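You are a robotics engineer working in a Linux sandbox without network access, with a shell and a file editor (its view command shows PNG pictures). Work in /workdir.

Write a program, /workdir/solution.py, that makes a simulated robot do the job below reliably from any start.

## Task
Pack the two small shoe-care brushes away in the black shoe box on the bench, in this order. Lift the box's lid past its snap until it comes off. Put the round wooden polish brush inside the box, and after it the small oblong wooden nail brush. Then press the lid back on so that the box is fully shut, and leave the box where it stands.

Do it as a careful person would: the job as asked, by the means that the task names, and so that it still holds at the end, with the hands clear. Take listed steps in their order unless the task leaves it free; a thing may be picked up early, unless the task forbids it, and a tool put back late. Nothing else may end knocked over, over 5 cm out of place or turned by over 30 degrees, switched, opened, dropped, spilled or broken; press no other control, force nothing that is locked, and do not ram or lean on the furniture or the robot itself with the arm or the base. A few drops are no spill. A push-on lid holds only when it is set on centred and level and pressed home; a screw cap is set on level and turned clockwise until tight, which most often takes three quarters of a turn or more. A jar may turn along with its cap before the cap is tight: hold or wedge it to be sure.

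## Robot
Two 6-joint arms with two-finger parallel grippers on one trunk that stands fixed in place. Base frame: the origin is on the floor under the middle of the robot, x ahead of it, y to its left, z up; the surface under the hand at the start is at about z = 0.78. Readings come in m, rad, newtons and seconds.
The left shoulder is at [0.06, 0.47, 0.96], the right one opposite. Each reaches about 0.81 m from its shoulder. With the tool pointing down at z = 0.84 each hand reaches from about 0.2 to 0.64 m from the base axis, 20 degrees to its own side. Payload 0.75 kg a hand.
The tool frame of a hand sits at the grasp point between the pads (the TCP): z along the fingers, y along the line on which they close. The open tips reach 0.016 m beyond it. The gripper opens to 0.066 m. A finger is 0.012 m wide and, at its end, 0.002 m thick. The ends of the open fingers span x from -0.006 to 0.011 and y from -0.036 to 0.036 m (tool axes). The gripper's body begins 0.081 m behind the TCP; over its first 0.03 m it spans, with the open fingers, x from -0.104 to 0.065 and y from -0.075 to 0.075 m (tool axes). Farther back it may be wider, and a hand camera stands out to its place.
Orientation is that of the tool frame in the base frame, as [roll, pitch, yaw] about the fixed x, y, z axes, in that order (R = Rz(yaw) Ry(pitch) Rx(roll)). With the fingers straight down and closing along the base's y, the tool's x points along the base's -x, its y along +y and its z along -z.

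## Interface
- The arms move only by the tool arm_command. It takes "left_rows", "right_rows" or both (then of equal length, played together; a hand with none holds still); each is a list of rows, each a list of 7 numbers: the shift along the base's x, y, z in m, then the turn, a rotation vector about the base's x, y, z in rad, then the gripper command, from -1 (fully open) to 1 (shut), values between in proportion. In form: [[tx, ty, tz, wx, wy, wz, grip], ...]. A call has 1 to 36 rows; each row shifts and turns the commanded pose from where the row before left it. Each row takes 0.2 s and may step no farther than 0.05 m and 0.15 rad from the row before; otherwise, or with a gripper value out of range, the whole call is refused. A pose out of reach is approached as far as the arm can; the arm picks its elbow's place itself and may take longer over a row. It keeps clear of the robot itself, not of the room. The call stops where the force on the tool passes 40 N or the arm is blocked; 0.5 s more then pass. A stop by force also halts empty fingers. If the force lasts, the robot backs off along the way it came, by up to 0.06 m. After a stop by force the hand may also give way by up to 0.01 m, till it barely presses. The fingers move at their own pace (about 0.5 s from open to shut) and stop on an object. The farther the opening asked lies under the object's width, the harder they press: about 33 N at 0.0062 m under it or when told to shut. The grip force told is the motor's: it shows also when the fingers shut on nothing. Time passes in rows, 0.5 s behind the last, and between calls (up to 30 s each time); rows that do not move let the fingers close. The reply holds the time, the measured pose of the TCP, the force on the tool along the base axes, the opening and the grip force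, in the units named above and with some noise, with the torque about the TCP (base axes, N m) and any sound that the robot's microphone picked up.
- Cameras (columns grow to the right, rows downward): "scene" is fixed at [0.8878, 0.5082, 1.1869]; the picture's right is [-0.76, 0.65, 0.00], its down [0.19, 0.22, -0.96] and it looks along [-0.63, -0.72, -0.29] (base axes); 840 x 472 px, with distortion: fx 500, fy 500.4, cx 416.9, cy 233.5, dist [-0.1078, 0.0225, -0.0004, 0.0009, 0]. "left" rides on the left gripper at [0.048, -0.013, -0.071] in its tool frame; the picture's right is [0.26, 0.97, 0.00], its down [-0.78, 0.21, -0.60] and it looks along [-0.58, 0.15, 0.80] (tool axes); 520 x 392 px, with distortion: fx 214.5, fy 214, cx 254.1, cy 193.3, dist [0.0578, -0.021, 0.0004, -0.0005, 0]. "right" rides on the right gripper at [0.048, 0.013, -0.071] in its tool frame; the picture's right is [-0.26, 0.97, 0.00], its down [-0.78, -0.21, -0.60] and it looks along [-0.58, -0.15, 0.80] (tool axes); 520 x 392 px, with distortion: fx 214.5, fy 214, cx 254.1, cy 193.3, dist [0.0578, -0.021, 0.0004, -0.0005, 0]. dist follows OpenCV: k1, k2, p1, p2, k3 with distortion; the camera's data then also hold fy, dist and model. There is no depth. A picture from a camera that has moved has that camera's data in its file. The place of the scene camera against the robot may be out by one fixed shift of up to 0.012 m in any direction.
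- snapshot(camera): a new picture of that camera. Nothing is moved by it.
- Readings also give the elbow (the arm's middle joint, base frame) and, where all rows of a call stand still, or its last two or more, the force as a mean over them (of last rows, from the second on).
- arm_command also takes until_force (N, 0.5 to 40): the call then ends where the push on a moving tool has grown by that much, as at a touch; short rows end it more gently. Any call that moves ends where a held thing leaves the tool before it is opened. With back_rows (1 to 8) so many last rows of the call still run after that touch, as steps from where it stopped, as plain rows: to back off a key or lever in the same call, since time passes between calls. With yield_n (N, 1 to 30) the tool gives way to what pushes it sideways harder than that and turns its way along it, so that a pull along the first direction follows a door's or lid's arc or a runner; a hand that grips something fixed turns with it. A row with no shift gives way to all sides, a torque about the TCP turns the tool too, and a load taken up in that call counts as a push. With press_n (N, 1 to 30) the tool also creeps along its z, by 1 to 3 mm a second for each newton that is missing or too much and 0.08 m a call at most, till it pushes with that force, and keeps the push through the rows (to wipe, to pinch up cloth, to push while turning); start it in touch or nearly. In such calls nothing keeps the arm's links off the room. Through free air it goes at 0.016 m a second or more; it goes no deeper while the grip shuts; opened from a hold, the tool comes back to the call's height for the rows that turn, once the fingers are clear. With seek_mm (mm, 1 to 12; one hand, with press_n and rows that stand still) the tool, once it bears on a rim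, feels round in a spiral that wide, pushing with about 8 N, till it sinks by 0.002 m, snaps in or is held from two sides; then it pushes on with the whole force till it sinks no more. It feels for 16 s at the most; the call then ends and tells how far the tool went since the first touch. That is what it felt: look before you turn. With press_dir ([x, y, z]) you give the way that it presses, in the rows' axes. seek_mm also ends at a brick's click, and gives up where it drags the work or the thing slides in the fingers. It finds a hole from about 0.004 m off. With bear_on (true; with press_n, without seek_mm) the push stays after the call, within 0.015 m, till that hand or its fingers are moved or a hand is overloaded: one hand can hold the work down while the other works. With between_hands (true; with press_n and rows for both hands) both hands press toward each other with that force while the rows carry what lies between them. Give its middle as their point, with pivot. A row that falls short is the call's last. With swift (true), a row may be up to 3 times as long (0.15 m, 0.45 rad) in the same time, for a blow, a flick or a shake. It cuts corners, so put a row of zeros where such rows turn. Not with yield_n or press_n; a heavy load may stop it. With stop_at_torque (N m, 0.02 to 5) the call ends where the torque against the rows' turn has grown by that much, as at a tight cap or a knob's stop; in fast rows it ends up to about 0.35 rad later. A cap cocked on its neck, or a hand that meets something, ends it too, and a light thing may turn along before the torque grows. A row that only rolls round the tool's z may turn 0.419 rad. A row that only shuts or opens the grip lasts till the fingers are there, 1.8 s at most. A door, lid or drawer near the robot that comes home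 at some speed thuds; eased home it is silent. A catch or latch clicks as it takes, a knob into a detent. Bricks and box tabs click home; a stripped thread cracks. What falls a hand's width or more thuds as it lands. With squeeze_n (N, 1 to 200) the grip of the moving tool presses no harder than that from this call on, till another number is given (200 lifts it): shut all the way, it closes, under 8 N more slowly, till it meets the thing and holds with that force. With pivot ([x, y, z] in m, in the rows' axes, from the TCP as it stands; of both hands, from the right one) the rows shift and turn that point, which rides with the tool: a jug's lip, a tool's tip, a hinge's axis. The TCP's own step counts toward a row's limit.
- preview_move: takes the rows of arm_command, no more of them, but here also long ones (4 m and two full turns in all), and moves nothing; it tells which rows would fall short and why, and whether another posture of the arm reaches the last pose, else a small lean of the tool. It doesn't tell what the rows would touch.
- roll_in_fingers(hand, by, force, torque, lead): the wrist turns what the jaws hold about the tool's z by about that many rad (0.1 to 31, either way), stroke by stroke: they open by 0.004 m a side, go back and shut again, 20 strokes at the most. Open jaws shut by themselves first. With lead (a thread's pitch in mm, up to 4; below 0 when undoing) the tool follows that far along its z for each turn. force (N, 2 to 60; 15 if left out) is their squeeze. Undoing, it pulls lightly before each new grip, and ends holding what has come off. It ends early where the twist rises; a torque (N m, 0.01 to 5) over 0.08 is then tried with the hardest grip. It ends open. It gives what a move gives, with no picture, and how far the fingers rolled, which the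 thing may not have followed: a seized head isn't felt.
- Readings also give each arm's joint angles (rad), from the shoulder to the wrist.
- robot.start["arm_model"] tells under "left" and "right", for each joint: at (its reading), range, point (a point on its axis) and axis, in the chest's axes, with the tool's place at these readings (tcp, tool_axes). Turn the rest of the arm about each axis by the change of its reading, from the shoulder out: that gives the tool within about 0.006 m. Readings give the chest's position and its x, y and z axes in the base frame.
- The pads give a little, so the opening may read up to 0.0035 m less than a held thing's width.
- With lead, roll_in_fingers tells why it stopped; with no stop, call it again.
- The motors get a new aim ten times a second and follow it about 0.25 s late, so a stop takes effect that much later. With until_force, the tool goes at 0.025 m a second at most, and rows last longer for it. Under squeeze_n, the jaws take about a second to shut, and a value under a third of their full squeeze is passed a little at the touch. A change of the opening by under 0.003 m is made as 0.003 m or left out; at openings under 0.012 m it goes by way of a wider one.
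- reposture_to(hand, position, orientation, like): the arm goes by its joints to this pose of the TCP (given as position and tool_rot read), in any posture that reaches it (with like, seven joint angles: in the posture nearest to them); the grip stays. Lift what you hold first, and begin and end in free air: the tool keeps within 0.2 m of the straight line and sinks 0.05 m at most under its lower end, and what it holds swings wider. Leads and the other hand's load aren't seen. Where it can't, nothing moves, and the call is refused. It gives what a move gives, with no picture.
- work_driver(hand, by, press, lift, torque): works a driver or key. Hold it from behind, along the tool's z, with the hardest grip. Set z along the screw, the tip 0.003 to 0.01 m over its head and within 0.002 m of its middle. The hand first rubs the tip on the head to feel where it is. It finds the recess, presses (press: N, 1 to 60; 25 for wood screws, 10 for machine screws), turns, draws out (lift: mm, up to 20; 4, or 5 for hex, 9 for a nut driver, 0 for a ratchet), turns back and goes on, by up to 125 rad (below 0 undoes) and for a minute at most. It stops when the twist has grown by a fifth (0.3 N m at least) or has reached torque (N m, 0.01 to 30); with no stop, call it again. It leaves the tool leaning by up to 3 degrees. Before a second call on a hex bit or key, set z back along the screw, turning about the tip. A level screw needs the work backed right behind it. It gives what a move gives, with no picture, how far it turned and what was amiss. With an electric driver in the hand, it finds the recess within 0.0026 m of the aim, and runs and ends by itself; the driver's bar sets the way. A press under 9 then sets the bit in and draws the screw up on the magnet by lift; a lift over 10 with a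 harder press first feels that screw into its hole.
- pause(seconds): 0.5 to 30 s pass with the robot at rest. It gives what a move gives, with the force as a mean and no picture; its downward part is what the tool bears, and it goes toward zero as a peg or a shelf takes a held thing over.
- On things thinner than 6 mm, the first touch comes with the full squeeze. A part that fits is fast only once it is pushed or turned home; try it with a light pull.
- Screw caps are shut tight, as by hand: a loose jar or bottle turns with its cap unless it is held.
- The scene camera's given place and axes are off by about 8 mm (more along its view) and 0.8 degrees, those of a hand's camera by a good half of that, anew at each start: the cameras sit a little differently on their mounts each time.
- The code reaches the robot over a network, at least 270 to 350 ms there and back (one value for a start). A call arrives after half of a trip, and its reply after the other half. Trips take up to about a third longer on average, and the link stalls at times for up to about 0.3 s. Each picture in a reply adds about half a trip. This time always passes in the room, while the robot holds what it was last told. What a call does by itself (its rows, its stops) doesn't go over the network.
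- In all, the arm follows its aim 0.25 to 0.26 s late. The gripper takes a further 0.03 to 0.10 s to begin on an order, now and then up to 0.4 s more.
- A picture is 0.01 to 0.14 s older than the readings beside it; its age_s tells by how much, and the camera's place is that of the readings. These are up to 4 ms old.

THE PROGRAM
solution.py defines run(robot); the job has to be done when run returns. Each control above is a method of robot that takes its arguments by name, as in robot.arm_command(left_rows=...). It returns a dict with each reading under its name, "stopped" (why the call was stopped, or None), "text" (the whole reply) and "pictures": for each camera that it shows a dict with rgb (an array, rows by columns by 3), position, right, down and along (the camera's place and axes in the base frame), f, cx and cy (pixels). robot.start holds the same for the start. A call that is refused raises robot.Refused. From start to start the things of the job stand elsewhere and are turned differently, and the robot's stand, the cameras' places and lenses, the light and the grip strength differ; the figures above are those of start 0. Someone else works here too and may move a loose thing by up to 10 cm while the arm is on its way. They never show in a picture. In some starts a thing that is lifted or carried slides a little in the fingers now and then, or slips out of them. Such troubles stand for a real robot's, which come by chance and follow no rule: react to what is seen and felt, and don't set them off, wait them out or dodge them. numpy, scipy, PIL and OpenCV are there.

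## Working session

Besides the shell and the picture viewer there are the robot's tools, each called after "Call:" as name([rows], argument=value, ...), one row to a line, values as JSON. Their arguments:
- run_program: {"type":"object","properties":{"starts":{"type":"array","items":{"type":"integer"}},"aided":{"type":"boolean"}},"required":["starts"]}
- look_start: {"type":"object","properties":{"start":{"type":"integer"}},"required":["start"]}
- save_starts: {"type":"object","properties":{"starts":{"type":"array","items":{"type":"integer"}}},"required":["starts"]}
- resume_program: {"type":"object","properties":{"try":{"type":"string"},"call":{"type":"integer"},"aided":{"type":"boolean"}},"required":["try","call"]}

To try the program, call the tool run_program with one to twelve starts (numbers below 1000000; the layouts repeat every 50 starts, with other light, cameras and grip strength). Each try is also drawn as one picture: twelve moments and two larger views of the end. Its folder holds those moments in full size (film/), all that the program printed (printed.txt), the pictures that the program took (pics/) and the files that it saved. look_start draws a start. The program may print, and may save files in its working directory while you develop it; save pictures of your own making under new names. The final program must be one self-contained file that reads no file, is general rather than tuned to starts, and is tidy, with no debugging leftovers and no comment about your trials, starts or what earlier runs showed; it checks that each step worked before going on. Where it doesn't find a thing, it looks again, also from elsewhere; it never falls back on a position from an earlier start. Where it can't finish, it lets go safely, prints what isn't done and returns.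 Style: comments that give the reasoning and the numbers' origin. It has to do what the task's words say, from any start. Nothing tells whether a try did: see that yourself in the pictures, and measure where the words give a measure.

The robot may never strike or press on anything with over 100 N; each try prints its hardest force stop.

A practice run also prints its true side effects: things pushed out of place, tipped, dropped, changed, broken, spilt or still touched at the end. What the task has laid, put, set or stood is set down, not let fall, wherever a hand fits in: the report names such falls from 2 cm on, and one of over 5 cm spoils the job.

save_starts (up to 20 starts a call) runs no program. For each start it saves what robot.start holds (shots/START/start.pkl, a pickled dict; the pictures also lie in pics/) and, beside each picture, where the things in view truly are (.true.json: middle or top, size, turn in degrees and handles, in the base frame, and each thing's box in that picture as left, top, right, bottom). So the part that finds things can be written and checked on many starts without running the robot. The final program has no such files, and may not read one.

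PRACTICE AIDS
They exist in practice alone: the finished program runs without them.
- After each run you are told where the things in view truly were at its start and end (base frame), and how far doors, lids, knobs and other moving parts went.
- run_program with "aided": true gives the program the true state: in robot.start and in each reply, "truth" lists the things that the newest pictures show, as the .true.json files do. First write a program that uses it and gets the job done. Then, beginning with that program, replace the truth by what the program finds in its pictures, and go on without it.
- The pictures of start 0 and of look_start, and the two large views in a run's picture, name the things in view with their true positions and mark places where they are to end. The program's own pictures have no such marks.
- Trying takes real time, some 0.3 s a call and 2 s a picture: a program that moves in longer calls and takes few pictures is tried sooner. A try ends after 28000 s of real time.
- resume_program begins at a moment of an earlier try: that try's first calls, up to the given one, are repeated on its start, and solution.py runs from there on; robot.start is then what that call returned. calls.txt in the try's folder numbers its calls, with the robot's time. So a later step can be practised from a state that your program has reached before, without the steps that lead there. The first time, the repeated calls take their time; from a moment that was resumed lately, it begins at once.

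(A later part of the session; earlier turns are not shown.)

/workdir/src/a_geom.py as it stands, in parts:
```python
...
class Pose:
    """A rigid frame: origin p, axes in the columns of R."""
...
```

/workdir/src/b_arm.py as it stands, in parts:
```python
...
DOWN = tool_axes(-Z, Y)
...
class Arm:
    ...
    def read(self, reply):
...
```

```bash
cd /workdir; cat src/g_eyes.py src/h_job.py; cat dev/wrap.py dev/mk.sh
```

```text
# ---------------------------------------------------------------- keeping track by the hand cameras

Shot = namedtuple("Shot", "arm picture reading J opening other")
Sight = namedtuple("Sight", "views box lid offsets covariance hits shares")


class Eyes:
    """Where the box and the hands truly are: a Kalman filter fed with the box's outline.

    Its state is the error of each joint's reading (left, right) and the box's x, y and yaw.
    """

    def __init__(self, body):
        self.body = body
        start = body.robot.start
        self.given = {arm: arm.reading.inverse() * camera_frame(start["pictures"][arm.side]) for arm in body.arms}
        self.mounts = dict(self.given)
        self.slots = dict(zip(body.arms, (slice(0, 6), slice(6, 12))))
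        self.last_q = {arm: arm.q for arm in body.arms}
        self.box = None
        # Joint errors of 1.5 degrees make up the hands' stated error of 2 to 6 degrees.
        self.covariance = np.diag(np.r_[np.full(12, np.radians(1.5)), 0.03, 0.03, 0.2] ** 2)

    def shoot(self, arm, picture=None):
        picture = picture or self.body.robot.snapshot(camera=arm.side)["pictures"][arm.side]
        # Play and sag make the joints' errors wander as the posture changes.
        wander = min(0.002 + 0.02 * np.abs(arm.q - self.last_q[arm]).max(), 0.012)
        self.covariance[self.slots[arm], self.slots[arm]] += wander ** 2 * np.eye(6)
        self.last_q[arm] = arm.q
        other = next(other for other in self.body.arms if other is not arm)
        return Shot(arm, picture, camera_frame(picture) * self.given[arm].inverse(), arm.J, arm.opening,
                    (other.pose, other.opening))

    def box_was_touched(self, shift=0.008, yaw=0.04):
        self.covariance[12:, 12:] += np.diag([shift, shift, yaw]) ** 2

    def view(self, shot):
        view = View(shot.picture, shot.reading.plus(shot.J @ shot.arm.offset), self.mounts[shot.arm])
        other_pose, other_opening = shot.other
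        for piece in (0, 1):
            for corners, *_ in finger_parts(shot.opening, piece):
                view.cover(Block(view.pose.at(corners)), 3)
            for corners, *_ in finger_parts(other_opening, piece):
                view.cover(Block(other_pose.at(corners)), 6)
        for corners in HAND:
            view.cover(Block(other_pose.at(corners)), 6)
        return view

    def fit_mount(self, shot):
        """Find the camera's true place on the hand from where it sees the finger tips."""
        given = self.given[shot.arm]
        view = View(shot.picture, Pose(given.p), Pose(R=given.R))
        fingers = Thing(Pose(), *finger_parts(shot.opening, 0))
        fit = fit_outlines([view], [fingers], {view: np.diag([0.004] * 3 + [0.007] * 3)})
        # A third of the model's outline lies across the fingers, where there is no edge.
        if fit.shares[fingers] > 0.5:
            self.mounts[shot.arm] = view.camera
        return fit.shares[fingers] > 0.5

    def sight(self, shots, lid=None, spread=None, holder=None):
        """Fit the box and the lid to the shots, without believing the result yet.

        The lid is shut unless its pose is given, with how far that may be off (shift, turn).
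        A held lid is given in the holder's tool frame, and returned so.
        """
        root = np.pad(np.linalg.cholesky(self.covariance), ((0, 0), (0, 6)))
        views = [self.view(shot) for shot in shots]
        movers = {view: shot.J @ root[self.slots[shot.arm]] for view, shot in zip(views, shots)}
        box = Thing(self.box, *(SHUT_PARTS if lid is None else [BOX_PART]))
        movers[box] = np.eye(6)[:, [0, 1, 5]] @ root[12:]
        things = [box]
        if lid is not None:
            things.append(Thing(holder.pose, (lid.at(LID_PART[0]), *LID_PART[1:])) if holder else Thing(lid, LID_PART))
            movers[things[1]] = np.c_[np.zeros((6, 15)), np.diag(np.resize(np.repeat(spread, 6 // len(spread)), 6))]
            if holder:
                movers[things[1]] += holder.J @ root[self.slots[holder]]
        fit = fit_outlines(views, things, movers)
        offsets = {arm: arm.offset + (root @ fit.state)[slot] for arm, slot in self.slots.items()}
        if holder:
            lid = holder.reading.plus(holder.J @ offsets[holder]).inverse() * things[1].pose * lid
        elif lid is not None:
            lid = things[1].pose
        return Sight(views, box.pose, lid, offsets, root @ fit.covariance @ root.T,
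                     [fit.hits[thing] for thing in things], [fit.shares[thing] for thing in things])

    def believe(self, sight):
        self.box, self.covariance = sight.box, sight.covariance
        for arm, offset in sight.offsets.items():
            arm.offset = offset

    def look(self, shots, **lid):
        """Take over a sight in which the box's outline fits, and return it; else return None."""
        sight = self.sight(shots, **lid)
        if sight.hits[0] < 10 or sight.shares[0] < 0.55:
            return None
        self.believe(sight)
        return sight

    def find_box(self, shots):
        """Search the whole bench for the shut box: a colourless lid with brown all round it."""
        x, y, yaw = np.mgrid[0.3:0.75:0.015, -0.45:0.45:0.015, -90:90:10].reshape(3, -1)
        inside = np.mgrid[-0.8:0.81:0.8, -0.84:0.85:0.42].reshape(2, -1).T * LID[:2] / 2
        sides = np.array([(1, 0)] * 5 + [(-1, 0)] * 5 + [(0, 1)] * 3 + [(0, -1)] * 3)
        along = np.r_[np.tile(np.linspace(-0.8, 0.8, 5), 2), np.tile([-0.7, 0, 0.7], 2)]
        outside = sides * (LID[:2] / 2 + 0.025) + np.abs(sides[:, ::-1]) * along[:, None] * LID[:2] / 2
        turned = lambda flat: (flat @ [1, 1j]) * np.exp(1j * np.radians(yaw))[:, None]
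        placed = lambda flat, z: np.stack(np.broadcast_arrays(
            turned(flat).real + x[:, None], turned(flat).imag + y[:, None], z), -1)
        score = np.zeros(len(x))
        for view in map(self.view, shots):
            # Before a side that faces the camera the bench shows at its foot, else behind its top.
            to_eye = view.camera.p[:2] @ [1, 1j] - (x + 1j * y)[:, None] - turned(outside)
            z = np.where((to_eye * turned(sides).conj()).real > 0, BENCH, BENCH + BOX[2])
            for points, sign in ((placed(inside, BENCH + BOX[2]), -1), (placed(outside, z), 1)):
                for k in range(0, len(x), 20000):
                    brown, seen = view.sample(view.brown, points[k:k + 20000])
                    # A point that disagrees tells more than one that agrees.
                    score[k:k + 20000] += np.sum(seen * (np.minimum(sign * (brown - 0.5), 0.4) * 2.5 - 0.4), 1)
        self.covariance[12:], self.covariance[:, 12:] = 0, 0
        self.box_was_touched(0.02, 0.12)
        sights = []
        for _ in range(4):
            k = score.argmax()
            self.box = Pose([x[k], y[k], BENCH], turn(Z, yaw[k]))
            sights.append(self.sight(shots))
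            score[(np.hypot(x - x[k], y - y[k]) < 0.04) & (np.abs(yaw - yaw[k]) < 25)] = -np.inf
        best = max(sights, key=lambda sight: sight.hits[0] * sight.shares[0])
        return best if best.hits[0] >= 35 and best.shares[0] > 0.7 else None


# ---------------------------------------------------------------- the job

class Failed(Exception):
    """A step did not work and cannot be made good."""


def at_tip(point, R):
    """The hand pose that puts the middle of the finger ends at a point."""
    return Pose(np.asarray(point) - R @ TIP, R)


def slanting(degrees, closing):
    """Tool axes for fingers that point along +y, so many degrees downward."""
    return tool_axes(turn(X, -degrees) @ Y, closing)


HIGH = 1.0              # at this height a hand and what it holds pass over the box
# The right hand's pinch on the lid's right end, in the lid's frame. Slanted by 8 degrees the
# upper finger gets past the rounded edge while the lower one ends at the box's wall.
PINCH = Pose([0, -BOX[1] / 2 - 0.0125, 0.003], slanting(8, Z))


class Job:
    def __init__(self, robot):
        self.body = Body(robot)
        self.left, self.right = self.body.arms
        self.eyes = Eyes(self.body)
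        self.held = None        # the lid in the right hand's frame, while it is held
        self.posts = {}         # brushes' places, for the hand to keep clear of

    @property
    def box(self):
        return self.eyes.box

    def shoot(self, *arms):
        return [self.eyes.shoot(arm) for arm in arms or self.body.arms]

    def travel(self, goals):
        """Take hands to their goals by way of a safe height."""
        routes = {}
        for arm, goal in goals.items():
            ends = [pose.shifted(Z * max(HIGH - pose.p[2], 0)) for pose in (arm.pose, goal)]
            routes[arm] = arm.route(*ends, goal)
        self.body.move(routes, step=0.04, swing=0.14)

    # ------------------------------------------------------------ the box

    def find_box(self):
        pictures = self.body.robot.start["pictures"]
        shots = [self.eyes.shoot(arm, pictures[arm.side]) for arm in self.body.arms]
        if not self.eyes.find_box(shots):
            raise Failed("the shoe box was not found")
        # Beside the box the fingers stand out against the bare bench.
        self.travel({self.left: self.box * Pose([-0.08, 0.29, 0.26], DOWN),
                     self.right: self.box * Pose([-0.08, -0.29, 0.26], DOWN)})
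        beside = self.shoot()
        for shot in beside:
            print("mount", self.eyes.fit_mount(shot))
        self.eyes.believe(self.eyes.find_box(shots + beside))

    def pry(self, effort):
        """Work the lid's right end up past the snap.

        The box is lighter than the snap is strong, so it must be held down, and its walls can
        only be held by friction. The hands squeeze it from its ends just under the lid's skirt.
        The right hand then rolls about its far finger, which stays put on the wall, so that its
        near finger rises under the skirt.
        """
        left, right = self.body.arms
        brace_R = tool_axes([0, -1, -1], X)
        pry_R = turn(Z, 3) @ slanting(25, -X)      # turned a little, so that the far finger bears

        def poses(gap, lift=0.0):
            return {left: self.box * at_tip([0, BOX[1] / 2 + gap, 0.066 + gap], brace_R),
                    right: self.box * at_tip([0, -BOX[1] / 2 - gap, 0.066 + lift + gap / 3], pry_R)}

        self.travel(poses(0.06))
        self.eyes.look(self.shoot())
        left.gap, right.gap = 0.0, 0.03
        self.body.move(poses(0.015), step=0.015)
        self.eyes.look(self.shoot())
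        self.body.settle(poses(0.003), step=0.006)
        squeeze = {left: self.box.R @ [0, -18, 0], right: self.box.R @ [0, 18, 0]}
        self.body.move(poses(-0.002), least=8, push=squeeze, rest=2)
        print("squeezed")
        start = poses(-0.002, 0.008)[right]
        self.body.move({right: start}, least=3, push=squeeze, rest=1)
        far_tip = start.at([0.002, -0.016, TIP[2]])
        rolled = [start.turned(turn(self.box.R[:, 1], angle), far_tip) for angle in range(0, 55, 6)]
        for k in (3, 6, 9):
            self.body.move({right: rolled[k - 2:k + 1]}, least=2, push=squeeze, rest=1)
            print("rolled", 6 * k)
        for right.gap in (0.037, 0.044, 0.05):
            self.body.set_gap(right, right.gap)
            print("spread")
        right.gap = 0.03
        self.body.move({right: [rolled[6].shifted(-0.012 * Z)]}, least=5, push=squeeze)
        away = 0.012 * self.box.R[:, 1]
        self.body.move({left: left.pose.shifted(away), right: right.pose.shifted(-away)}, least=5, touching=True)
        self.body.move(poses(0.06), step=0.02)
        self.eyes.box_was_touched()
        left.gap = right.gap = FULL_OPENING

    def overview(self):
        """The left hand's pose for a look at the whole box."""
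        return self.box * Pose([-0.1, 0.08, 0.3], leaning(-20, 0, 0))

    def take_lid(self):
        right = self.right
        lid = lambda: self.box * SHUT.shifted(0.001 * Z)
        self.body.move({right: right.route(lid() * PINCH.shifted([0, -0.06, 0.01])),
                        self.left: self.left.route(self.left.pose.shifted(0.1 * Z), self.overview())})
        self.eyes.look(self.shoot())
        self.body.settle({right: lid() * PINCH.shifted([0, -0.02, 0])}, step=0.015)
        self.eyes.look(self.shoot(right))
        self.body.settle({right: lid() * PINCH.shifted([0, -0.005, 0])}, step=0.006)
        self.body.move({right: lid() * PINCH.shifted([0, 0.004, 0])}, step=0.003, touching=True, rest=1)
        self.eyes.box_was_touched(0.003, 0.01)
        self.eyes.look(self.shoot())
        print("pinch")
        self.body.set_gap(right, 0.0)
        print("shut")
        self.held = right.pose.inverse() * lid()
        lifted = right.pose.turned(turn(self.box.R[:, 0], 3), right.pose.p).shifted(0.07 * Z)
        self.body.move({right: lifted}, step=0.008, touching=True)
        self.see_lid()

    def see_lid(self):
        self.eyes.box_was_touched(0.003, 0.01)
        sight = self.eyes.look(self.shoot(), lid=self.held, spread=(0.003, 0.04), holder=self.right)
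        if sight:
            self.held = sight.lid

    def hold_lid(self, shift, pitch=0.0, roll=0.0):
        """The right hand's pose that puts the lid so far off its seat, turned about its right end."""
        end = self.box.at([0, -LID[1] / 2, SHUT.p[2] - LID[2] / 2])
        lid = (self.box * SHUT).turned(self.box.R @ turn(X, pitch) @ turn(Y, -roll) @ self.box.R.T, end)
        return lid.shifted(self.box.R @ shift) * self.held.inverse()

    def replace_lid(self):
        right = self.right
        self.body.move({right: self.hold_lid([0, -0.02, 0.06], 3), self.left: self.overview()}, step=0.02)
        self.see_lid()
        self.body.settle({right: self.hold_lid([-0.005, -0.012, 0.048], 6, 5)}, step=0.01, swing=0.03)
        self.see_lid()
        slow = dict(step=0.004, swing=0.012, touching=True)
        for name, pose in (("corner", self.hold_lid([-0.005, -0.012, 0.026], 6, 5)),
                           ("side", self.hold_lid([0.002, -0.012, 0.026], 6, 5)),
                           ("end", self.hold_lid([0.001, -0.012, 0.012], 6, 0)),
                           ("home", self.hold_lid([0, 0.002, 0.012], 6, 0)),
                           ("down", self.hold_lid([0, 0.001, 0.004], 0, 0))):
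            self.body.move({right: pose}, **slow)
            print(name)
        self.body.set_gap(right, 0.05)
        self.held = None
        self.body.move({right: right.pose.shifted(self.box.R @ [0, -0.06, 0])}, step=0.01, touching=True)
        right.gap = FULL_OPENING
        self.eyes.box_was_touched()
        self.eyes.look(self.shoot(), lid=self.box * SHUT, spread=(0.008, 0.05))

    def press_lid(self):
        right = self.right
        right.gap = 0.0
        pose = lambda height: self.box * at_tip([0, -0.02, 0.12 + height], DOWN)
        self.travel({self.left: self.box * Pose([-0.1, 0.25, 0.28], DOWN), right: pose(0.03)})
        self.body.settle({right: pose(0.004)}, step=0.008)
        for force in (5, 12, 20, 28):
            self.body.move({right: pose(0)}, least=3, push={right: -force * Z}, rest=3)
            print("press", force)
        self.body.move({right: pose(0.1)}, step=0.015, touching=True)

    # ------------------------------------------------------------ the brushes

    def see_brushes(self):
        shots = self.shoot(self.left)
        self.eyes.look(shots, lid=self.held, spread=(0.002, 0.02), holder=self.right)
        return find_brushes(self.eyes.view(shots[0]), lambda p: 0.2 < p[0] < 0.8 and -0.3 < p[1] < 0.5)

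    def survey(self, brush):
        for x, y in ((0.33, 0.19), (0.45, 0.19), (0.36, 0.09), (0.36, 0.3), (0.5, 0.3), (0.5, 0.1), (0.24, 0.2)):
            self.travel({self.left: Pose([x, y, 1.04], DOWN)})
            finds = [find for find in self.see_brushes() if find.visible > 0.75]
            for find in sorted(finds, key=lambda find: find.contrast):
                if find.brush is NAIL and brush is ROUND:
                    self.posts[NAIL] = posts_for(NAIL, find.pose)
            finds = [find for find in finds if find.brush is brush]
            if finds:
                return max(finds, key=lambda find: find.contrast)
        raise Failed(f"the {brush.name} was not found")

    def ground(self, brush):
        return Ground(self.box, [post for other, posts in self.posts.items() if other is not brush for post in posts])

    def pack(self, brush):
        left = self.left
        find = self.survey(brush)
        places = Places(left, self.ground(brush), find.rest.width + 0.012)
        grip = best_grip(left, find, self.ground(brush), places)
        self.travel({left: grip.shifted(0.08 * Z)})
        for height in (0.035, 0.0):
            finds = [f for f in self.see_brushes() if f.brush is brush and np.linalg.norm(f.pose.p - find.pose.p) < 0.03]
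            find = max(finds, key=lambda find: find.contrast)
            grip = best_grip(left, find, self.ground(brush), places) if height else grip
            if height:
                self.body.settle({left: left.route(grip.shifted(height * Z))}, step=0.015)
                relative = find.pose.inverse() * grip
                before = find.pose
            else:
                shift = find.pose.at(brush.middle) - before.at(brush.middle)
                grip = grip.shifted(shift)
                left.gap = min(find.rest.width + 0.024, FULL_OPENING)
                self.body.settle({left: [grip.shifted(0.025 * Z), grip]}, step=0.008, within=0.002)
        self.see_brushes()
        print("around")
        self.body.set_gap(left, 0.0)
        print("gripped")
        held = left.pose.inverse() * find.pose
        place = places.best(brush, held)[1]
        self.body.move({left: left.pose.shifted(0.04 * Z)}, step=0.012)
        self.travel({left: place.shifted(Z * (HIGH - place.p[2]))})
        self.see_brushes()
        place = Places(left, self.ground(brush), find.rest.width + 0.012).best(brush, held)[1]
        self.body.settle({left: left.route(place.shifted(Z * (HIGH - 0.015 - place.p[2])))}, within=0.003)
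        self.body.move({left: place.shifted(0.015 * Z)}, step=0.012)
        self.body.move({left: place}, step=0.005, touching=True)
        print("down")
        self.body.set_gap(left, find.rest.width + 0.012)
        print("released")
        self.posts[brush] = posts_for(brush, left.pose * held)
        self.body.move({left: place.shifted(Z * (HIGH - place.p[2]))}, step=0.015, touching=True)
        left.gap = FULL_OPENING
        self.see_brushes()

    def work(self):
        self.find_box()
        self.pry(0)
        self.take_lid()
        self.body.move({self.right: [self.hold_lid([0, 0, 0.065]), self.hold_lid([0, -0.3, 0.065])]}, step=0.015)
        for brush in (ROUND, NAIL):
            self.pack(brush)
        self.replace_lid()
        self.press_lid()


def run(robot):
    Job(robot).work()


# ======== practice-only logging (not part of the final program)
import pickle, traceback, builtins, os
_run, _fit, _find, _sight, _Job = run, fit_outlines, find_brushes, Eyes.sight, Job
_log = open('log.txt', 'w'); _S = dict(n=0, truth={}, job=None, rec=[], img=0)
np.set_printoptions(precision=3, suppress=True, linewidth=220)
def _w(*a): builtins.print(*a, file=_log, flush=True)
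def _tr(names=('box lid', 'shoe box')):
    T = _S['truth']; o = ''
    for n in names:
        if n in T:
            t = T[n]; o += ' %s[%.0f %.0f %.0f y%.0f t%.0f %.0f-%.0f]' % (n.split()[-1 if 'box' in n else 0], *(1000 * np.array(t['centre'])), t['yaw'], t['tilt'], *(1000 * np.array(t['foot_top_z'])))
    return o
def _arms():
    return ' '.join('%s%s F%s o%.1f/%.0f' % (a.side[0].upper(), np.round(a.pose.p * 1000).astype(int), np.round(a.force).astype(int), a.opening * 1000, a.grip_force) for a in _S['job'].body.arms)
def print(*a):
    _w('#%d' % _S['n'], *a, '|', _arms() if _S['job'] else '', _tr(('box lid', 'shoe box', 'round polish brush', 'nail brush')))
    if a and str(a[0]).startswith(('Not done', 'Done')): builtins.print(*a)
class _Robot:
    def __init__(s, r): s._r = r; s.start = r.start; s.Refused = r.Refused; s._note(r.start)
    def _note(s, r):
        for t in r.get('truth') or []: _S['truth'][t['name']] = t
        x = [l for l in r['text'].split('\n') if l and not l.startswith(('left_', 'right_', 'chest', 'time', 'It is shown'))]
        if x and _S['n'] and 'time' in r: _w('#%d' % _S['n'], '>>', [l[:200] for l in x])
    def __getattr__(s, name):
        def call(**k):
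            r = getattr(s._r, name)(**k); _S['n'] += 1; s._note(r); return r
        return call
def _save(im, tag):
    _S['img'] += 1; name = '%03d_%d_%s' % (_S['n'], _S['img'], tag)
    cv2.putText(im, name, (4, 14), 0, 0.5, (0, 255, 255), 1); cv2.imwrite('v' + name + '.jpg', im, [1, 88])
def _bgr(v): return np.ascontiguousarray((255 * (v.rgb[..., ::-1] / 255.) ** .65).astype(np.uint8))
def fit_outlines(views, things, movers):
    f = _fit(views, things, movers); _S['last'] = (views, things); return f
def _s(self, shots, *a, **k):
    _S['rec'].append(dict(n=_S['n'], shots=[s._replace(arm=s.arm.side)._asdict() for s in shots], a=a, k={x: (y.side if isinstance(y, Arm) else y) for x, y in k.items()}, box=self.box, cov=self.covariance.copy(),
                          offsets={m.side: m.offset for m in self.body.arms}, mounts={m.side: p for m, p in self.mounts.items()}, truth=dict(_S['truth']), arms={m.side: (m.reading, m.J) for m in self.body.arms}))
    s = _sight(self, shots, *a, **k); views, things = _S['last']
    o = 'box %s y%.1f' % (np.round(s.box.p[:2] * 1000), np.degrees(log(s.box.R)[2]))
    if s.lid is not None:
        h = k.get('holder'); lid = h.reading.plus(h.J @ s.offsets[h]) * s.lid if h else s.lid; rel = (s.box * SHUT).inverse() * lid
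        o += ' lid/seat %s %s' % (np.round(rel.p * 1000), np.round(np.degrees(log(rel.R)), 1))
    for sh in shots:
        d = sh.J @ (s.offsets[sh.arm] - sh.arm.offset); o += ' d%s %s %.1f' % (sh.arm.side[0], np.round(d[:3] * 1000), np.degrees(np.linalg.norm(d[3:])))
    _w('#%d' % _S['n'], '   sight', s.hits, np.round(s.shares, 2), o, _tr())
    for v, sh in zip(views, shots):
        im = _bgr(v); own, P, _, S, free = edge_strengths(v, things, 3)
        for u, st, fr, ow in zip(v.pixels(P), S, free, own):
            if fr: cv2.circle(im, (int(u[0] * 4), int(u[1] * 4)), 5, ((0, 255, 0) if ow is things[0] else (255, 255, 0)) if st[2:5].max() > .1 and abs(st.argmax() - 3) < 2 else (0, 0, 255), -1, cv2.LINE_AA, 2)
        _save(im, sh.arm.side)
    return s
Eyes.sight = _s
def find_brushes(view, *a, **k):
    F = _find(view, *a, **k); im = _bgr(view); o = ''
    for f in F:
        cv2.drawContours(im, cv2.findContours(wood_outline(view, f.brush, f.pose), 0, 1)[0], -1, (0, 255, 0), 1)
        o += ' %s%d %s c%.2f v%.2f' % (f.brush.name[:4], [r is f.rest for r in f.brush.rests].index(True), np.round(f.pose.at(f.brush.middle)[:2] * 1000), f.contrast, f.visible)
    _w('#%d' % _S['n'], '   brushes', o, '|', _tr(('round polish brush', 'nail brush'))); _save(im, 'brush'); return F
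class Job(_Job):
    def __init__(self, robot):
        super().__init__(robot); _S['job'] = self
def _plain(x):
    if isinstance(x, Pose): return ('Pose', x.p, x.R)
    if isinstance(x, dict): return {k: _plain(v) for k, v in x.items()}
    if isinstance(x, (list, tuple)): return [_plain(v) for v in x]
    return x
def run(robot):
    try: _run(_Robot(robot))
    except Exception:
        _w(traceback.format_exc()); builtins.print('CRASH', traceback.format_exc()[-300:])
    print('end')
    if KEEP: pickle.dump(_plain(_S['rec']), open('rec.pkl', 'wb'))
KEEP = True
#!/bin/sh
cd /workdir && cat src/*.py dev/wrap.py "$@" > solution.py && python3 -m py_compile solution.py && wc -l solution.py
```

```bash
cd /workdir; ls runs/017_start12 | head -60; cut -c1-260 runs/017_start12/log.txt
```

```text
calls.txt
film
film.png
log.txt
pics
printed.txt
rec.pkl
solution.py
v000_1_left.jpg
v000_2_right.jpg
v000_3_left.jpg
v000_4_right.jpg
v000_5_left.jpg
v000_6_right.jpg
v000_7_left.jpg
v000_8_right.jpg
v003_10_right.jpg
v003_11_left.jpg
v003_12_right.jpg
v003_13_left.jpg
v003_14_right.jpg
v003_15_left.jpg
v003_16_right.jpg
v003_17_left.jpg
v003_18_right.jpg
v003_19_left.jpg
v003_20_right.jpg
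v003_21_left.jpg
v003_22_right.jpg
v003_23_left.jpg
v003_24_right.jpg
v003_9_left.jpg
v006_25_left.jpg
v006_26_right.jpg
v009_27_left.jpg
v009_28_right.jpg
v027_29_left.jpg
v027_30_right.jpg
v030_31_right.jpg
v034_32_left.jpg
v034_33_right.jpg
v038_34_left.jpg
v038_35_right.jpg
v041_36_left.jpg
#0    sight [126] [0.96] box [456. -48.] y0.0 dl [ 7.  7. -0.] 1.9 dr [-4. -3. 12.] 1.6  lid[460 -50 882 y-90 t0 864-900] box[460 -50 838 y-90 t0 780-896]
#0    sight [124] [0.95] box [451. -53.] y-0.6 dl [ 5.  4. -1.] 1.2 dr [-7. -6. 14.] 1.1  lid[460 -50 882 y-90 t0 864-900] box[460 -50 838 y-90 t0 780-896]
#0    sight [42] [0.44] box [ 451. -180.] y-0.3 dl [3. 1. 2.] 1.0 dr [-6. -0. 15.] 1.8  lid[460 -50 882 y-90 t0 864-900] box[460 -50 838 y-90 t0 780-896]
#0    sight [122] [0.93] box [455. -60.] y-0.7 dl [ 7. -1. -2.] 1.2 dr [-3. -9. 14.] 1.3  lid[460 -50 882 y-90 t0 864-900] box[460 -50 838 y-90 t0 780-896]
#1 >> ["left joints allow a turn about the tool's z of: [3.84, -2.269]", "right joints allow a turn about the tool's z of: [2.793, -3.142]"]
#3 mount False | L[ 354  169 1036] F[-1 -2  5] o66.0/0 R[ 354 -415 1043] F[15  4  5] o66.0/0  lid[460 -50 882 y-90 t0 864-900] box[460 -50 838 y-90 t0 780-896] round[626 158 811 y-107 t0 780-842] nail[305 202 797 y-180 t0 780-814]
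#3 mount True | L[ 354  169 1036] F[-1 -2  5] o66.0/0 R[ 354 -415 1043] F[15  4  5] o66.0/0  lid[460 -50 882 y-90 t0 864-900] box[460 -50 838 y-90 t0 780-896] round[626 158 811 y-107 t0 780-842] nail[305 202 797 y-180 t0 780-814]
#3    sight [184] [0.96] box [450. -53.] y-0.5 dl [ 2.  3. -1.] 1.7 dr [ 1. -5.  5.] 0.8 dl [ 1.  4. -1.] 1.6 dr [-4. -4.  3.] 1.0  lid[460 -50 882 y-90 t0 864-900] box[460 -50 838 y-90 t0 780-896]
#3    sight [180] [0.94] box [445. -50.] y-1.1 dl [1. 6. 0.] 1.6 dr [-4. -1.  5.] 0.8 dl [-1.  6.  0.] 1.6 dr [-3.  1.  3.] 0.8  lid[460 -50 882 y-90 t0 864-900] box[460 -50 838 y-90 t0 780-896]
#3    sight [185] [0.97] box [451. -56.] y-0.7 dl [ 1.  1. -2.] 1.6 dr [ 1. -6.  5.] 0.9 dl [ 1.  1. -2.] 1.5 dr [-5. -4.  3.] 1.0  lid[460 -50 882 y-90 t0 864-900] box[460 -50 838 y-90 t0 780-896]
#3    sight [182] [0.95] box [450. -51.] y-0.3 dl [ 1.  4. -1.] 1.7 dr [ 0. -5.  5.] 0.9 dl [-0.  4. -1.] 1.6 dr [-3. -3.  3.] 1.1  lid[460 -50 882 y-90 t0 864-900] box[460 -50 838 y-90 t0 780-896]
#4 >> ["left joints allow a turn about the tool's z of: [1.222, -4.712]", "right joints allow a turn about the tool's z of: [5.411, -0.698]"]
#6    sight [122] [0.79] box [450. -53.] y-0.3 dl [ -7. -10.   5.] 1.7 dr [-10.   3.  -7.] 1.7  lid[460 -50 882 y-90 t0 864-900] box[460 -50 838 y-90 t0 780-896]
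#7 >> ["left joints allow a turn about the tool's z of: [1.222, -4.712]", "right joints allow a turn about the tool's z of: [5.411, -0.524]"]
#9    sight [119] [0.8] box [450. -53.] y-0.4 dl [ 0. -0. -0.] 0.1 dr [-2. -1.  1.] 0.4  lid[460 -50 882 y-90 t0 864-900] box[460 -50 838 y-90 t0 780-896]
#10 >> ["left joints allow a turn about the tool's z of: [1.222, -4.887]", "right joints allow a turn about the tool's z of: [5.411, -0.524]"]
#11 >> ["right joints allow a turn about the tool's z of: [5.411, -0.524]"]
#12 >> ["right joints allow a turn about the tool's z of: [5.411, -0.524]"]
#13 >> ["right joints allow a turn about the tool's z of: [5.411, -0.524]"]
#14 >> ["left joints allow a turn about the tool's z of: [1.222, -4.887]", "right joints allow a turn about the tool's z of: [5.411, -0.524]"]
#14 squeezed | L[450 109 857] F[-9 27  4] o0.0/24 R[ 452 -220  856] F[-12 -22   6] o29.9/0  lid[460 -50 882 y-88 t0 864-900] box[460 -50 838 y-88 t0 780-896] round[626 158 811 y-107 t0 780-842] nail[305 202 797 y-180 t0 780-814]
#15 >> ["right joints allow a turn about the tool's z of: [5.411, -0.698]"]
#16 >> ["right joints allow a turn about the tool's z of: [5.061, -1.047]"]
#16 rolled 18 | L[450 109 856] F[-7 26  3] o0.0/23 R[ 455 -219  868] F[-13 -22   6] o29.9/0  lid[461 -48 885 y-88 t1 864-907] box[461 -49 841 y-88 t1 780-902] round[626 158 811 y-107 t0 780-842] nail[305 202 797 y-180 t0 780-814]
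#17 >> ["right joints allow a turn about the tool's z of: [4.712, -1.222]"]
#17 rolled 36 | L[450 109 855] F[-6 26  4] o0.0/24 R[ 459 -218  871] F[-15 -23   5] o29.9/0  lid[463 -47 889 y-87 t3 864-914] box[464 -49 844 y-87 t3 780-909] round[626 158 811 y-107 t0 780-842] nail[305 202 797 y-180 t0 780-814]
#18 >> ["right joints allow a turn about the tool's z of: [4.363, -1.571]", 'heard: pop']
#18 rolled 54 | L[450 109 855] F[-6 27  4] o0.0/24 R[ 464 -219  873] F[-16 -24   6] o29.9/0  lid[464 -46 892 y-86 t3 866-918] box[464 -49 845 y-87 t2 780-910] round[626 158 811 y-107 t0 780-842] nail[305 202 797 y-180 t0 780-814]
#19 >> ["right joints allow a turn about the tool's z of: [4.363, -1.571]"]
#19 spread | L[450 109 855] F[-5 25  4] o0.0/23 R[ 464 -219  873] F[-10 -23   5] o36.9/0  lid[465 -46 892 y-86 t4 863-921] box[465 -49 843 y-86 t2 780-906] round[626 158 811 y-107 t0 780-842] nail[305 202 797 y-180 t0 780-814]
#20 >> ["right joints allow a turn about the tool's z of: [4.363, -1.571]"]
#20 spread | L[450 109 855] F[-6 26  4] o0.0/24 R[ 464 -219  872] F[ -8 -22   5] o43.9/0  lid[466 -45 892 y-86 t4 863-922] box[466 -49 842 y-86 t1 780-903] round[626 158 811 y-107 t0 780-842] nail[305 202 797 y-180 t0 780-814]
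#21 >> ["right joints allow a turn about the tool's z of: [4.363, -1.571]"]
#21 spread | L[450 109 855] F[-5 22  3] o0.0/24 R[ 466 -219  873] F[-15 -20   7] o49.9/0  lid[468 -44 894 y-86 t5 863-925] box[468 -49 841 y-85 t1 780-902] round[626 158 811 y-107 t0 780-842] nail[305 202 797 y-180 t0 780-814]
#22 >> ["right joints allow a turn about the tool's z of: [4.712, -1.222]"]
#23 >> ["left joints allow a turn about the tool's z of: [1.222, -4.887]", "right joints allow a turn about the tool's z of: [4.712, -1.222]"]
#24 >> ["left joints allow a turn about the tool's z of: [1.222, -4.712]", "right joints allow a turn about the tool's z of: [5.411, -0.524]"]
#25 >> ["left joints allow a turn about the tool's z of: [3.491, -2.443]", "right joints allow a turn about the tool's z of: [4.014, -1.92]"]
#27    sight [130] [0.83] box [446. -54.] y1.5 dl [ 1. -2. -4.] 0.3 dr [-2.  2. -3.] 0.8  lid[467 -48 883 y-87 t0 865-901] box[467 -48 838 y-87 t0 780-896]
#28 >> ["right joints allow a turn about the tool's z of: [4.014, -2.094]"]
#29 >> ["right joints allow a turn about the tool's z of: [4.014, -2.094]"]
#30    sight [60] [0.81] box [446. -55.] y1.6 dr [ 0. -1. -0.] 0.2  lid[467 -48 883 y-87 t0 865-901] box[467 -48 838 y-87 t0 780-896]
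#31 >> ["right joints allow a turn about the tool's z of: [4.014, -2.094]"]
#32 >> ["right joints allow a turn about the tool's z of: [4.014, -2.094]"]
#34    sight [127] [0.8] box [447. -55.] y1.6 dl [ 0. -1. -0.] 0.1 dr [ 1. -1. -0.] 0.2  lid[467 -48 883 y-87 t0 865-901] box[467 -48 838 y-87 t0 780-896]
#34 pinch | L[ 350   18 1076] F[-8 14 -7] o65.8/0 R[ 452 -220  885] F[-8 -4  6] o65.8/0  lid[467 -48 883 y-87 t0 865-901] box[467 -48 838 y-87 t0 780-896] round[626 158 811 y-107 t0 780-842] nail[305 202 797 y-180 t0 780-814]
#35 >> ["right joints allow a turn about the tool's z of: [4.014, -2.094]"]
#35 shut | L[ 350   18 1076] F[-7 12 -5] o65.8/0 R[ 453 -220  885] F[-10  -2   7] o34.8/30  lid[467 -47 883 y-87 t0 865-902] box[467 -47 838 y-87 t0 780-896] round[626 158 811 y-107 t0 780-842] nail[305 202 797 y-180 t0 780-814]
#36 >> ["right joints allow a turn about the tool's z of: [3.84, -2.094]"]
#38    sight [32, 66] [0.52 0.48] box [444. -52.] y1.3 lid/seat [-12.  -7.  87.] [6.1 2.6 5.1] dl [-0.  0. -1.] 0.3 dr [-0. -2. -1.] 0.2  lid[466 -48 959 y-87 t3 932-986] box[466 -47 838 y-87 t0 780-896]
#39 >> ["right joints allow a turn about the tool's z of: [3.665, -2.269]"]
#40 >> ["left joints allow a turn about the tool's z of: [3.84, -2.269]"]
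#41    sight [35, 0] [0.6 0. ] box [447. -56.] y1.5 lid/seat [  -1. -302.   65.] [-0.   0.7  0.2] dl [-0.  2.  1.] 0.2  lid[472 -355 945 y-87 t1 924-966] box[466 -47 838 y-87 t0 780-896]
Traceback (most recent call last):
  File "solution.py", line 1242, in run
    try: _run(_Robot(robot))
         ~~~~^^^^^^^^^^^^^^^
  File "solution.py", line 1173, in run
    Job(robot).work()
    ~~~~~~~~~~~~~~~^^
  File "solution.py", line 1167, in work
    self.pack(brush)
    ~~~~~~~~~^^^^^^^
  File "solution.py", line 1123, in pack
    find = self.survey(brush)
  File "solution.py", line 1109, in survey
    finds = [find for find in self.see_brushes() if find.visible > 0.75]
                              ~~~~~~~~~~~~~~~~^^
  File "solution.py", line 1104, in see_brushes
    return find_brushes(self.eyes.view(shots[0]), lambda p: 0.2 < p[0] < 0.8 and -0.3 < p[1] < 0.5)
  File "solution.py", line 1228, in find_brushes
    F = _find(view, *a, **k); im = _bgr(view); o = ''
  File "solution.py", line 664, in find_brushes
    start = max(([*spots[left_over].mean(0)[:2], yaw] for yaw in range(0, 360, 20)), key=score)
  File "solution.py", line 662, in score
    return cv2.mean(gain * wood_outline(view, brush, rest, pose(at)))[0]
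                           ~~~~~~~~~~~~^^^^^^^^^^^^^^^^^^^^^^^^^^^^^
TypeError: wood_outline() takes 3 positional arguments but 4 were given

#41 end | L[ 331  190 1045] F[ 12 -12   5] o65.8/0 R[ 461 -523  949] F[-8  6  2] o34.8/30  lid[472 -355 945 y-87 t1 924-966] box[466 -47 838 y-87 t0 780-896] round[626 158 811 y-107 t0 780-842] nail[305 202 797 y-180 t0 780-814]
```

```bash
cd /workdir; sed -i 's/wood_outline(view, brush, rest, pose(at))/wood_outline(view, brush, pose(at))/' src/e_brush.py; cd runs/017_start12; python3 ../../dev/mont.py 3 1 v003_11_left.jpg v003_12_right.jpg v009_27_left.jpg v009_28_right.jpg v027_29_left.jpg v027_30_right.jpg v034_33_right.jpg v038_34_left.jpg v038_35_right.jpg; ls ../../dev/o.png o.png dev/o.png 2>/dev/null; cat ../../dev/mont.py
```

```text
../../dev/o.png
import sys,cv2,numpy as np
# usage: mont.py cols scale files...
cols=int(sys.argv[1]); sc=float(sys.argv[2]); ims=[]
for f in sys.argv[3:]:
    im=cv2.imread(f); im=(255*(im/255.)**0.65).astype(np.uint8)
    if im.shape[1]!=520:
        im=cv2.resize(im,(520,int(520*im.shape[0]/im.shape[1])),interpolation=cv2.INTER_AREA); im=np.vstack([im,np.zeros((392,520,3),np.uint8)])[:392]
    im=cv2.resize(im,None,fx=sc,fy=sc,interpolation=cv2.INTER_CUBIC if sc>1 else cv2.INTER_AREA)
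    cv2.putText(im,f.split('/')[-1],(4,16),0,0.5,(0,255,255),1); ims.append(im)
while len(ims)%cols: ims.append(ims[0]*0)
cv2.imwrite('/workdir/dev/o.png',np.vstack([np.hstack(ims[i:i+cols]) for i in range(0,len(ims),cols)]))
```

View /workdir/dev/o.png

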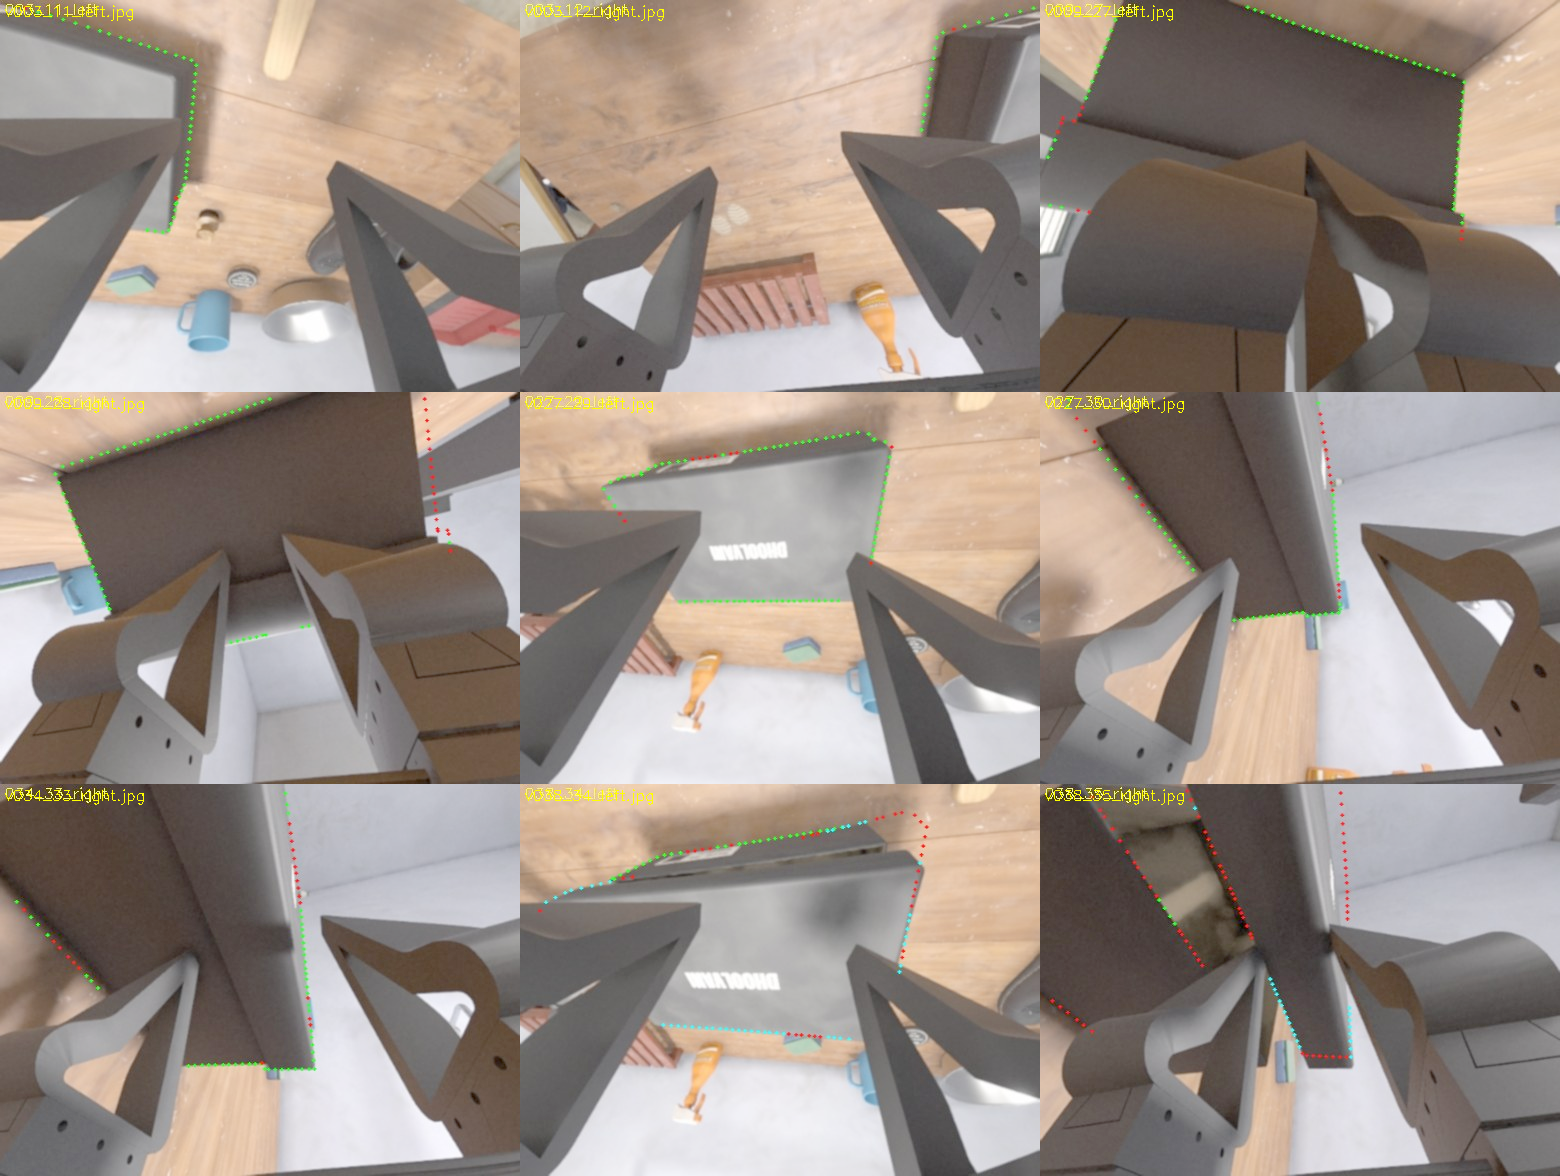

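```bash
cd /workdir; python3 - <<'E'
import re
s=open('dev/wrap.py').read()
s=s.replace("('left_', 'right_', 'chest', 'time', 'It is shown')","('left_', 'right_', 'chest', 'time', 'It is shown', 'left joints', 'right joints')")
open('dev/wrap.py','w').write(s)
s=open('src/h_job.py').read()
s=s.replace("Pose([-0.08, 0.29, 0.26], DOWN)","Pose([-0.1, 0.32, 0.23], DOWN)").replace("Pose([-0.08, -0.29, 0.26], DOWN)","Pose([-0.1, -0.32, 0.23], DOWN)")
open('src/h_job.py','w').write(s)
E
sh dev/mk.sh
```

```text
1247 solution.py
```

Call:
run_program(starts=[12], aided=true)

```text
start 12: the program ran to its end; ended at 195 s after 115 calls; force stops 0; side effects: none; picture: runs/018_start12/film.png
truly, at the start (base frame, m): shoe box middle [0.46, -0.05, 0.838], turned -90.0 degrees; round polish brush middle [0.626, 0.158, 0.811], turned -107.0 degrees; nail brush middle [0.305, 0.202, 0.797], turned -180.0 degrees; box lid middle [0.46, -0.05, 0.882], turned -90.0 degrees
truly, at the end (base frame, m): shoe box middle [0.475, -0.035, 0.838], turned -89.0 degrees; box lid middle [0.475, -0.035, 0.883], turned -89.0 degrees
CRASH elf.play(commands, rest, **options)
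    ~~~~~~~~~^^^^^^^^^^^^^^^^^^^^^^^^^^^
  File "solution.py", line 241, in play
    raise Stopped(self.reply["stopped"] or "out of reach")
<run_path>.Stopped: stopped in row 8 (right hand): the held thing left the tool; the commanded pose is now the measured one
```

```bash
cd /workdir; sed -n '/#34 pinch/,$p' runs/018_start12/log.txt | cut -c1-300 | head -90; grep mount runs/018_start12/log.txt | cut -c1-30
```

```text
#3 mount False | L[ 332  198 1
#3 mount True | L[ 332  198 10
```

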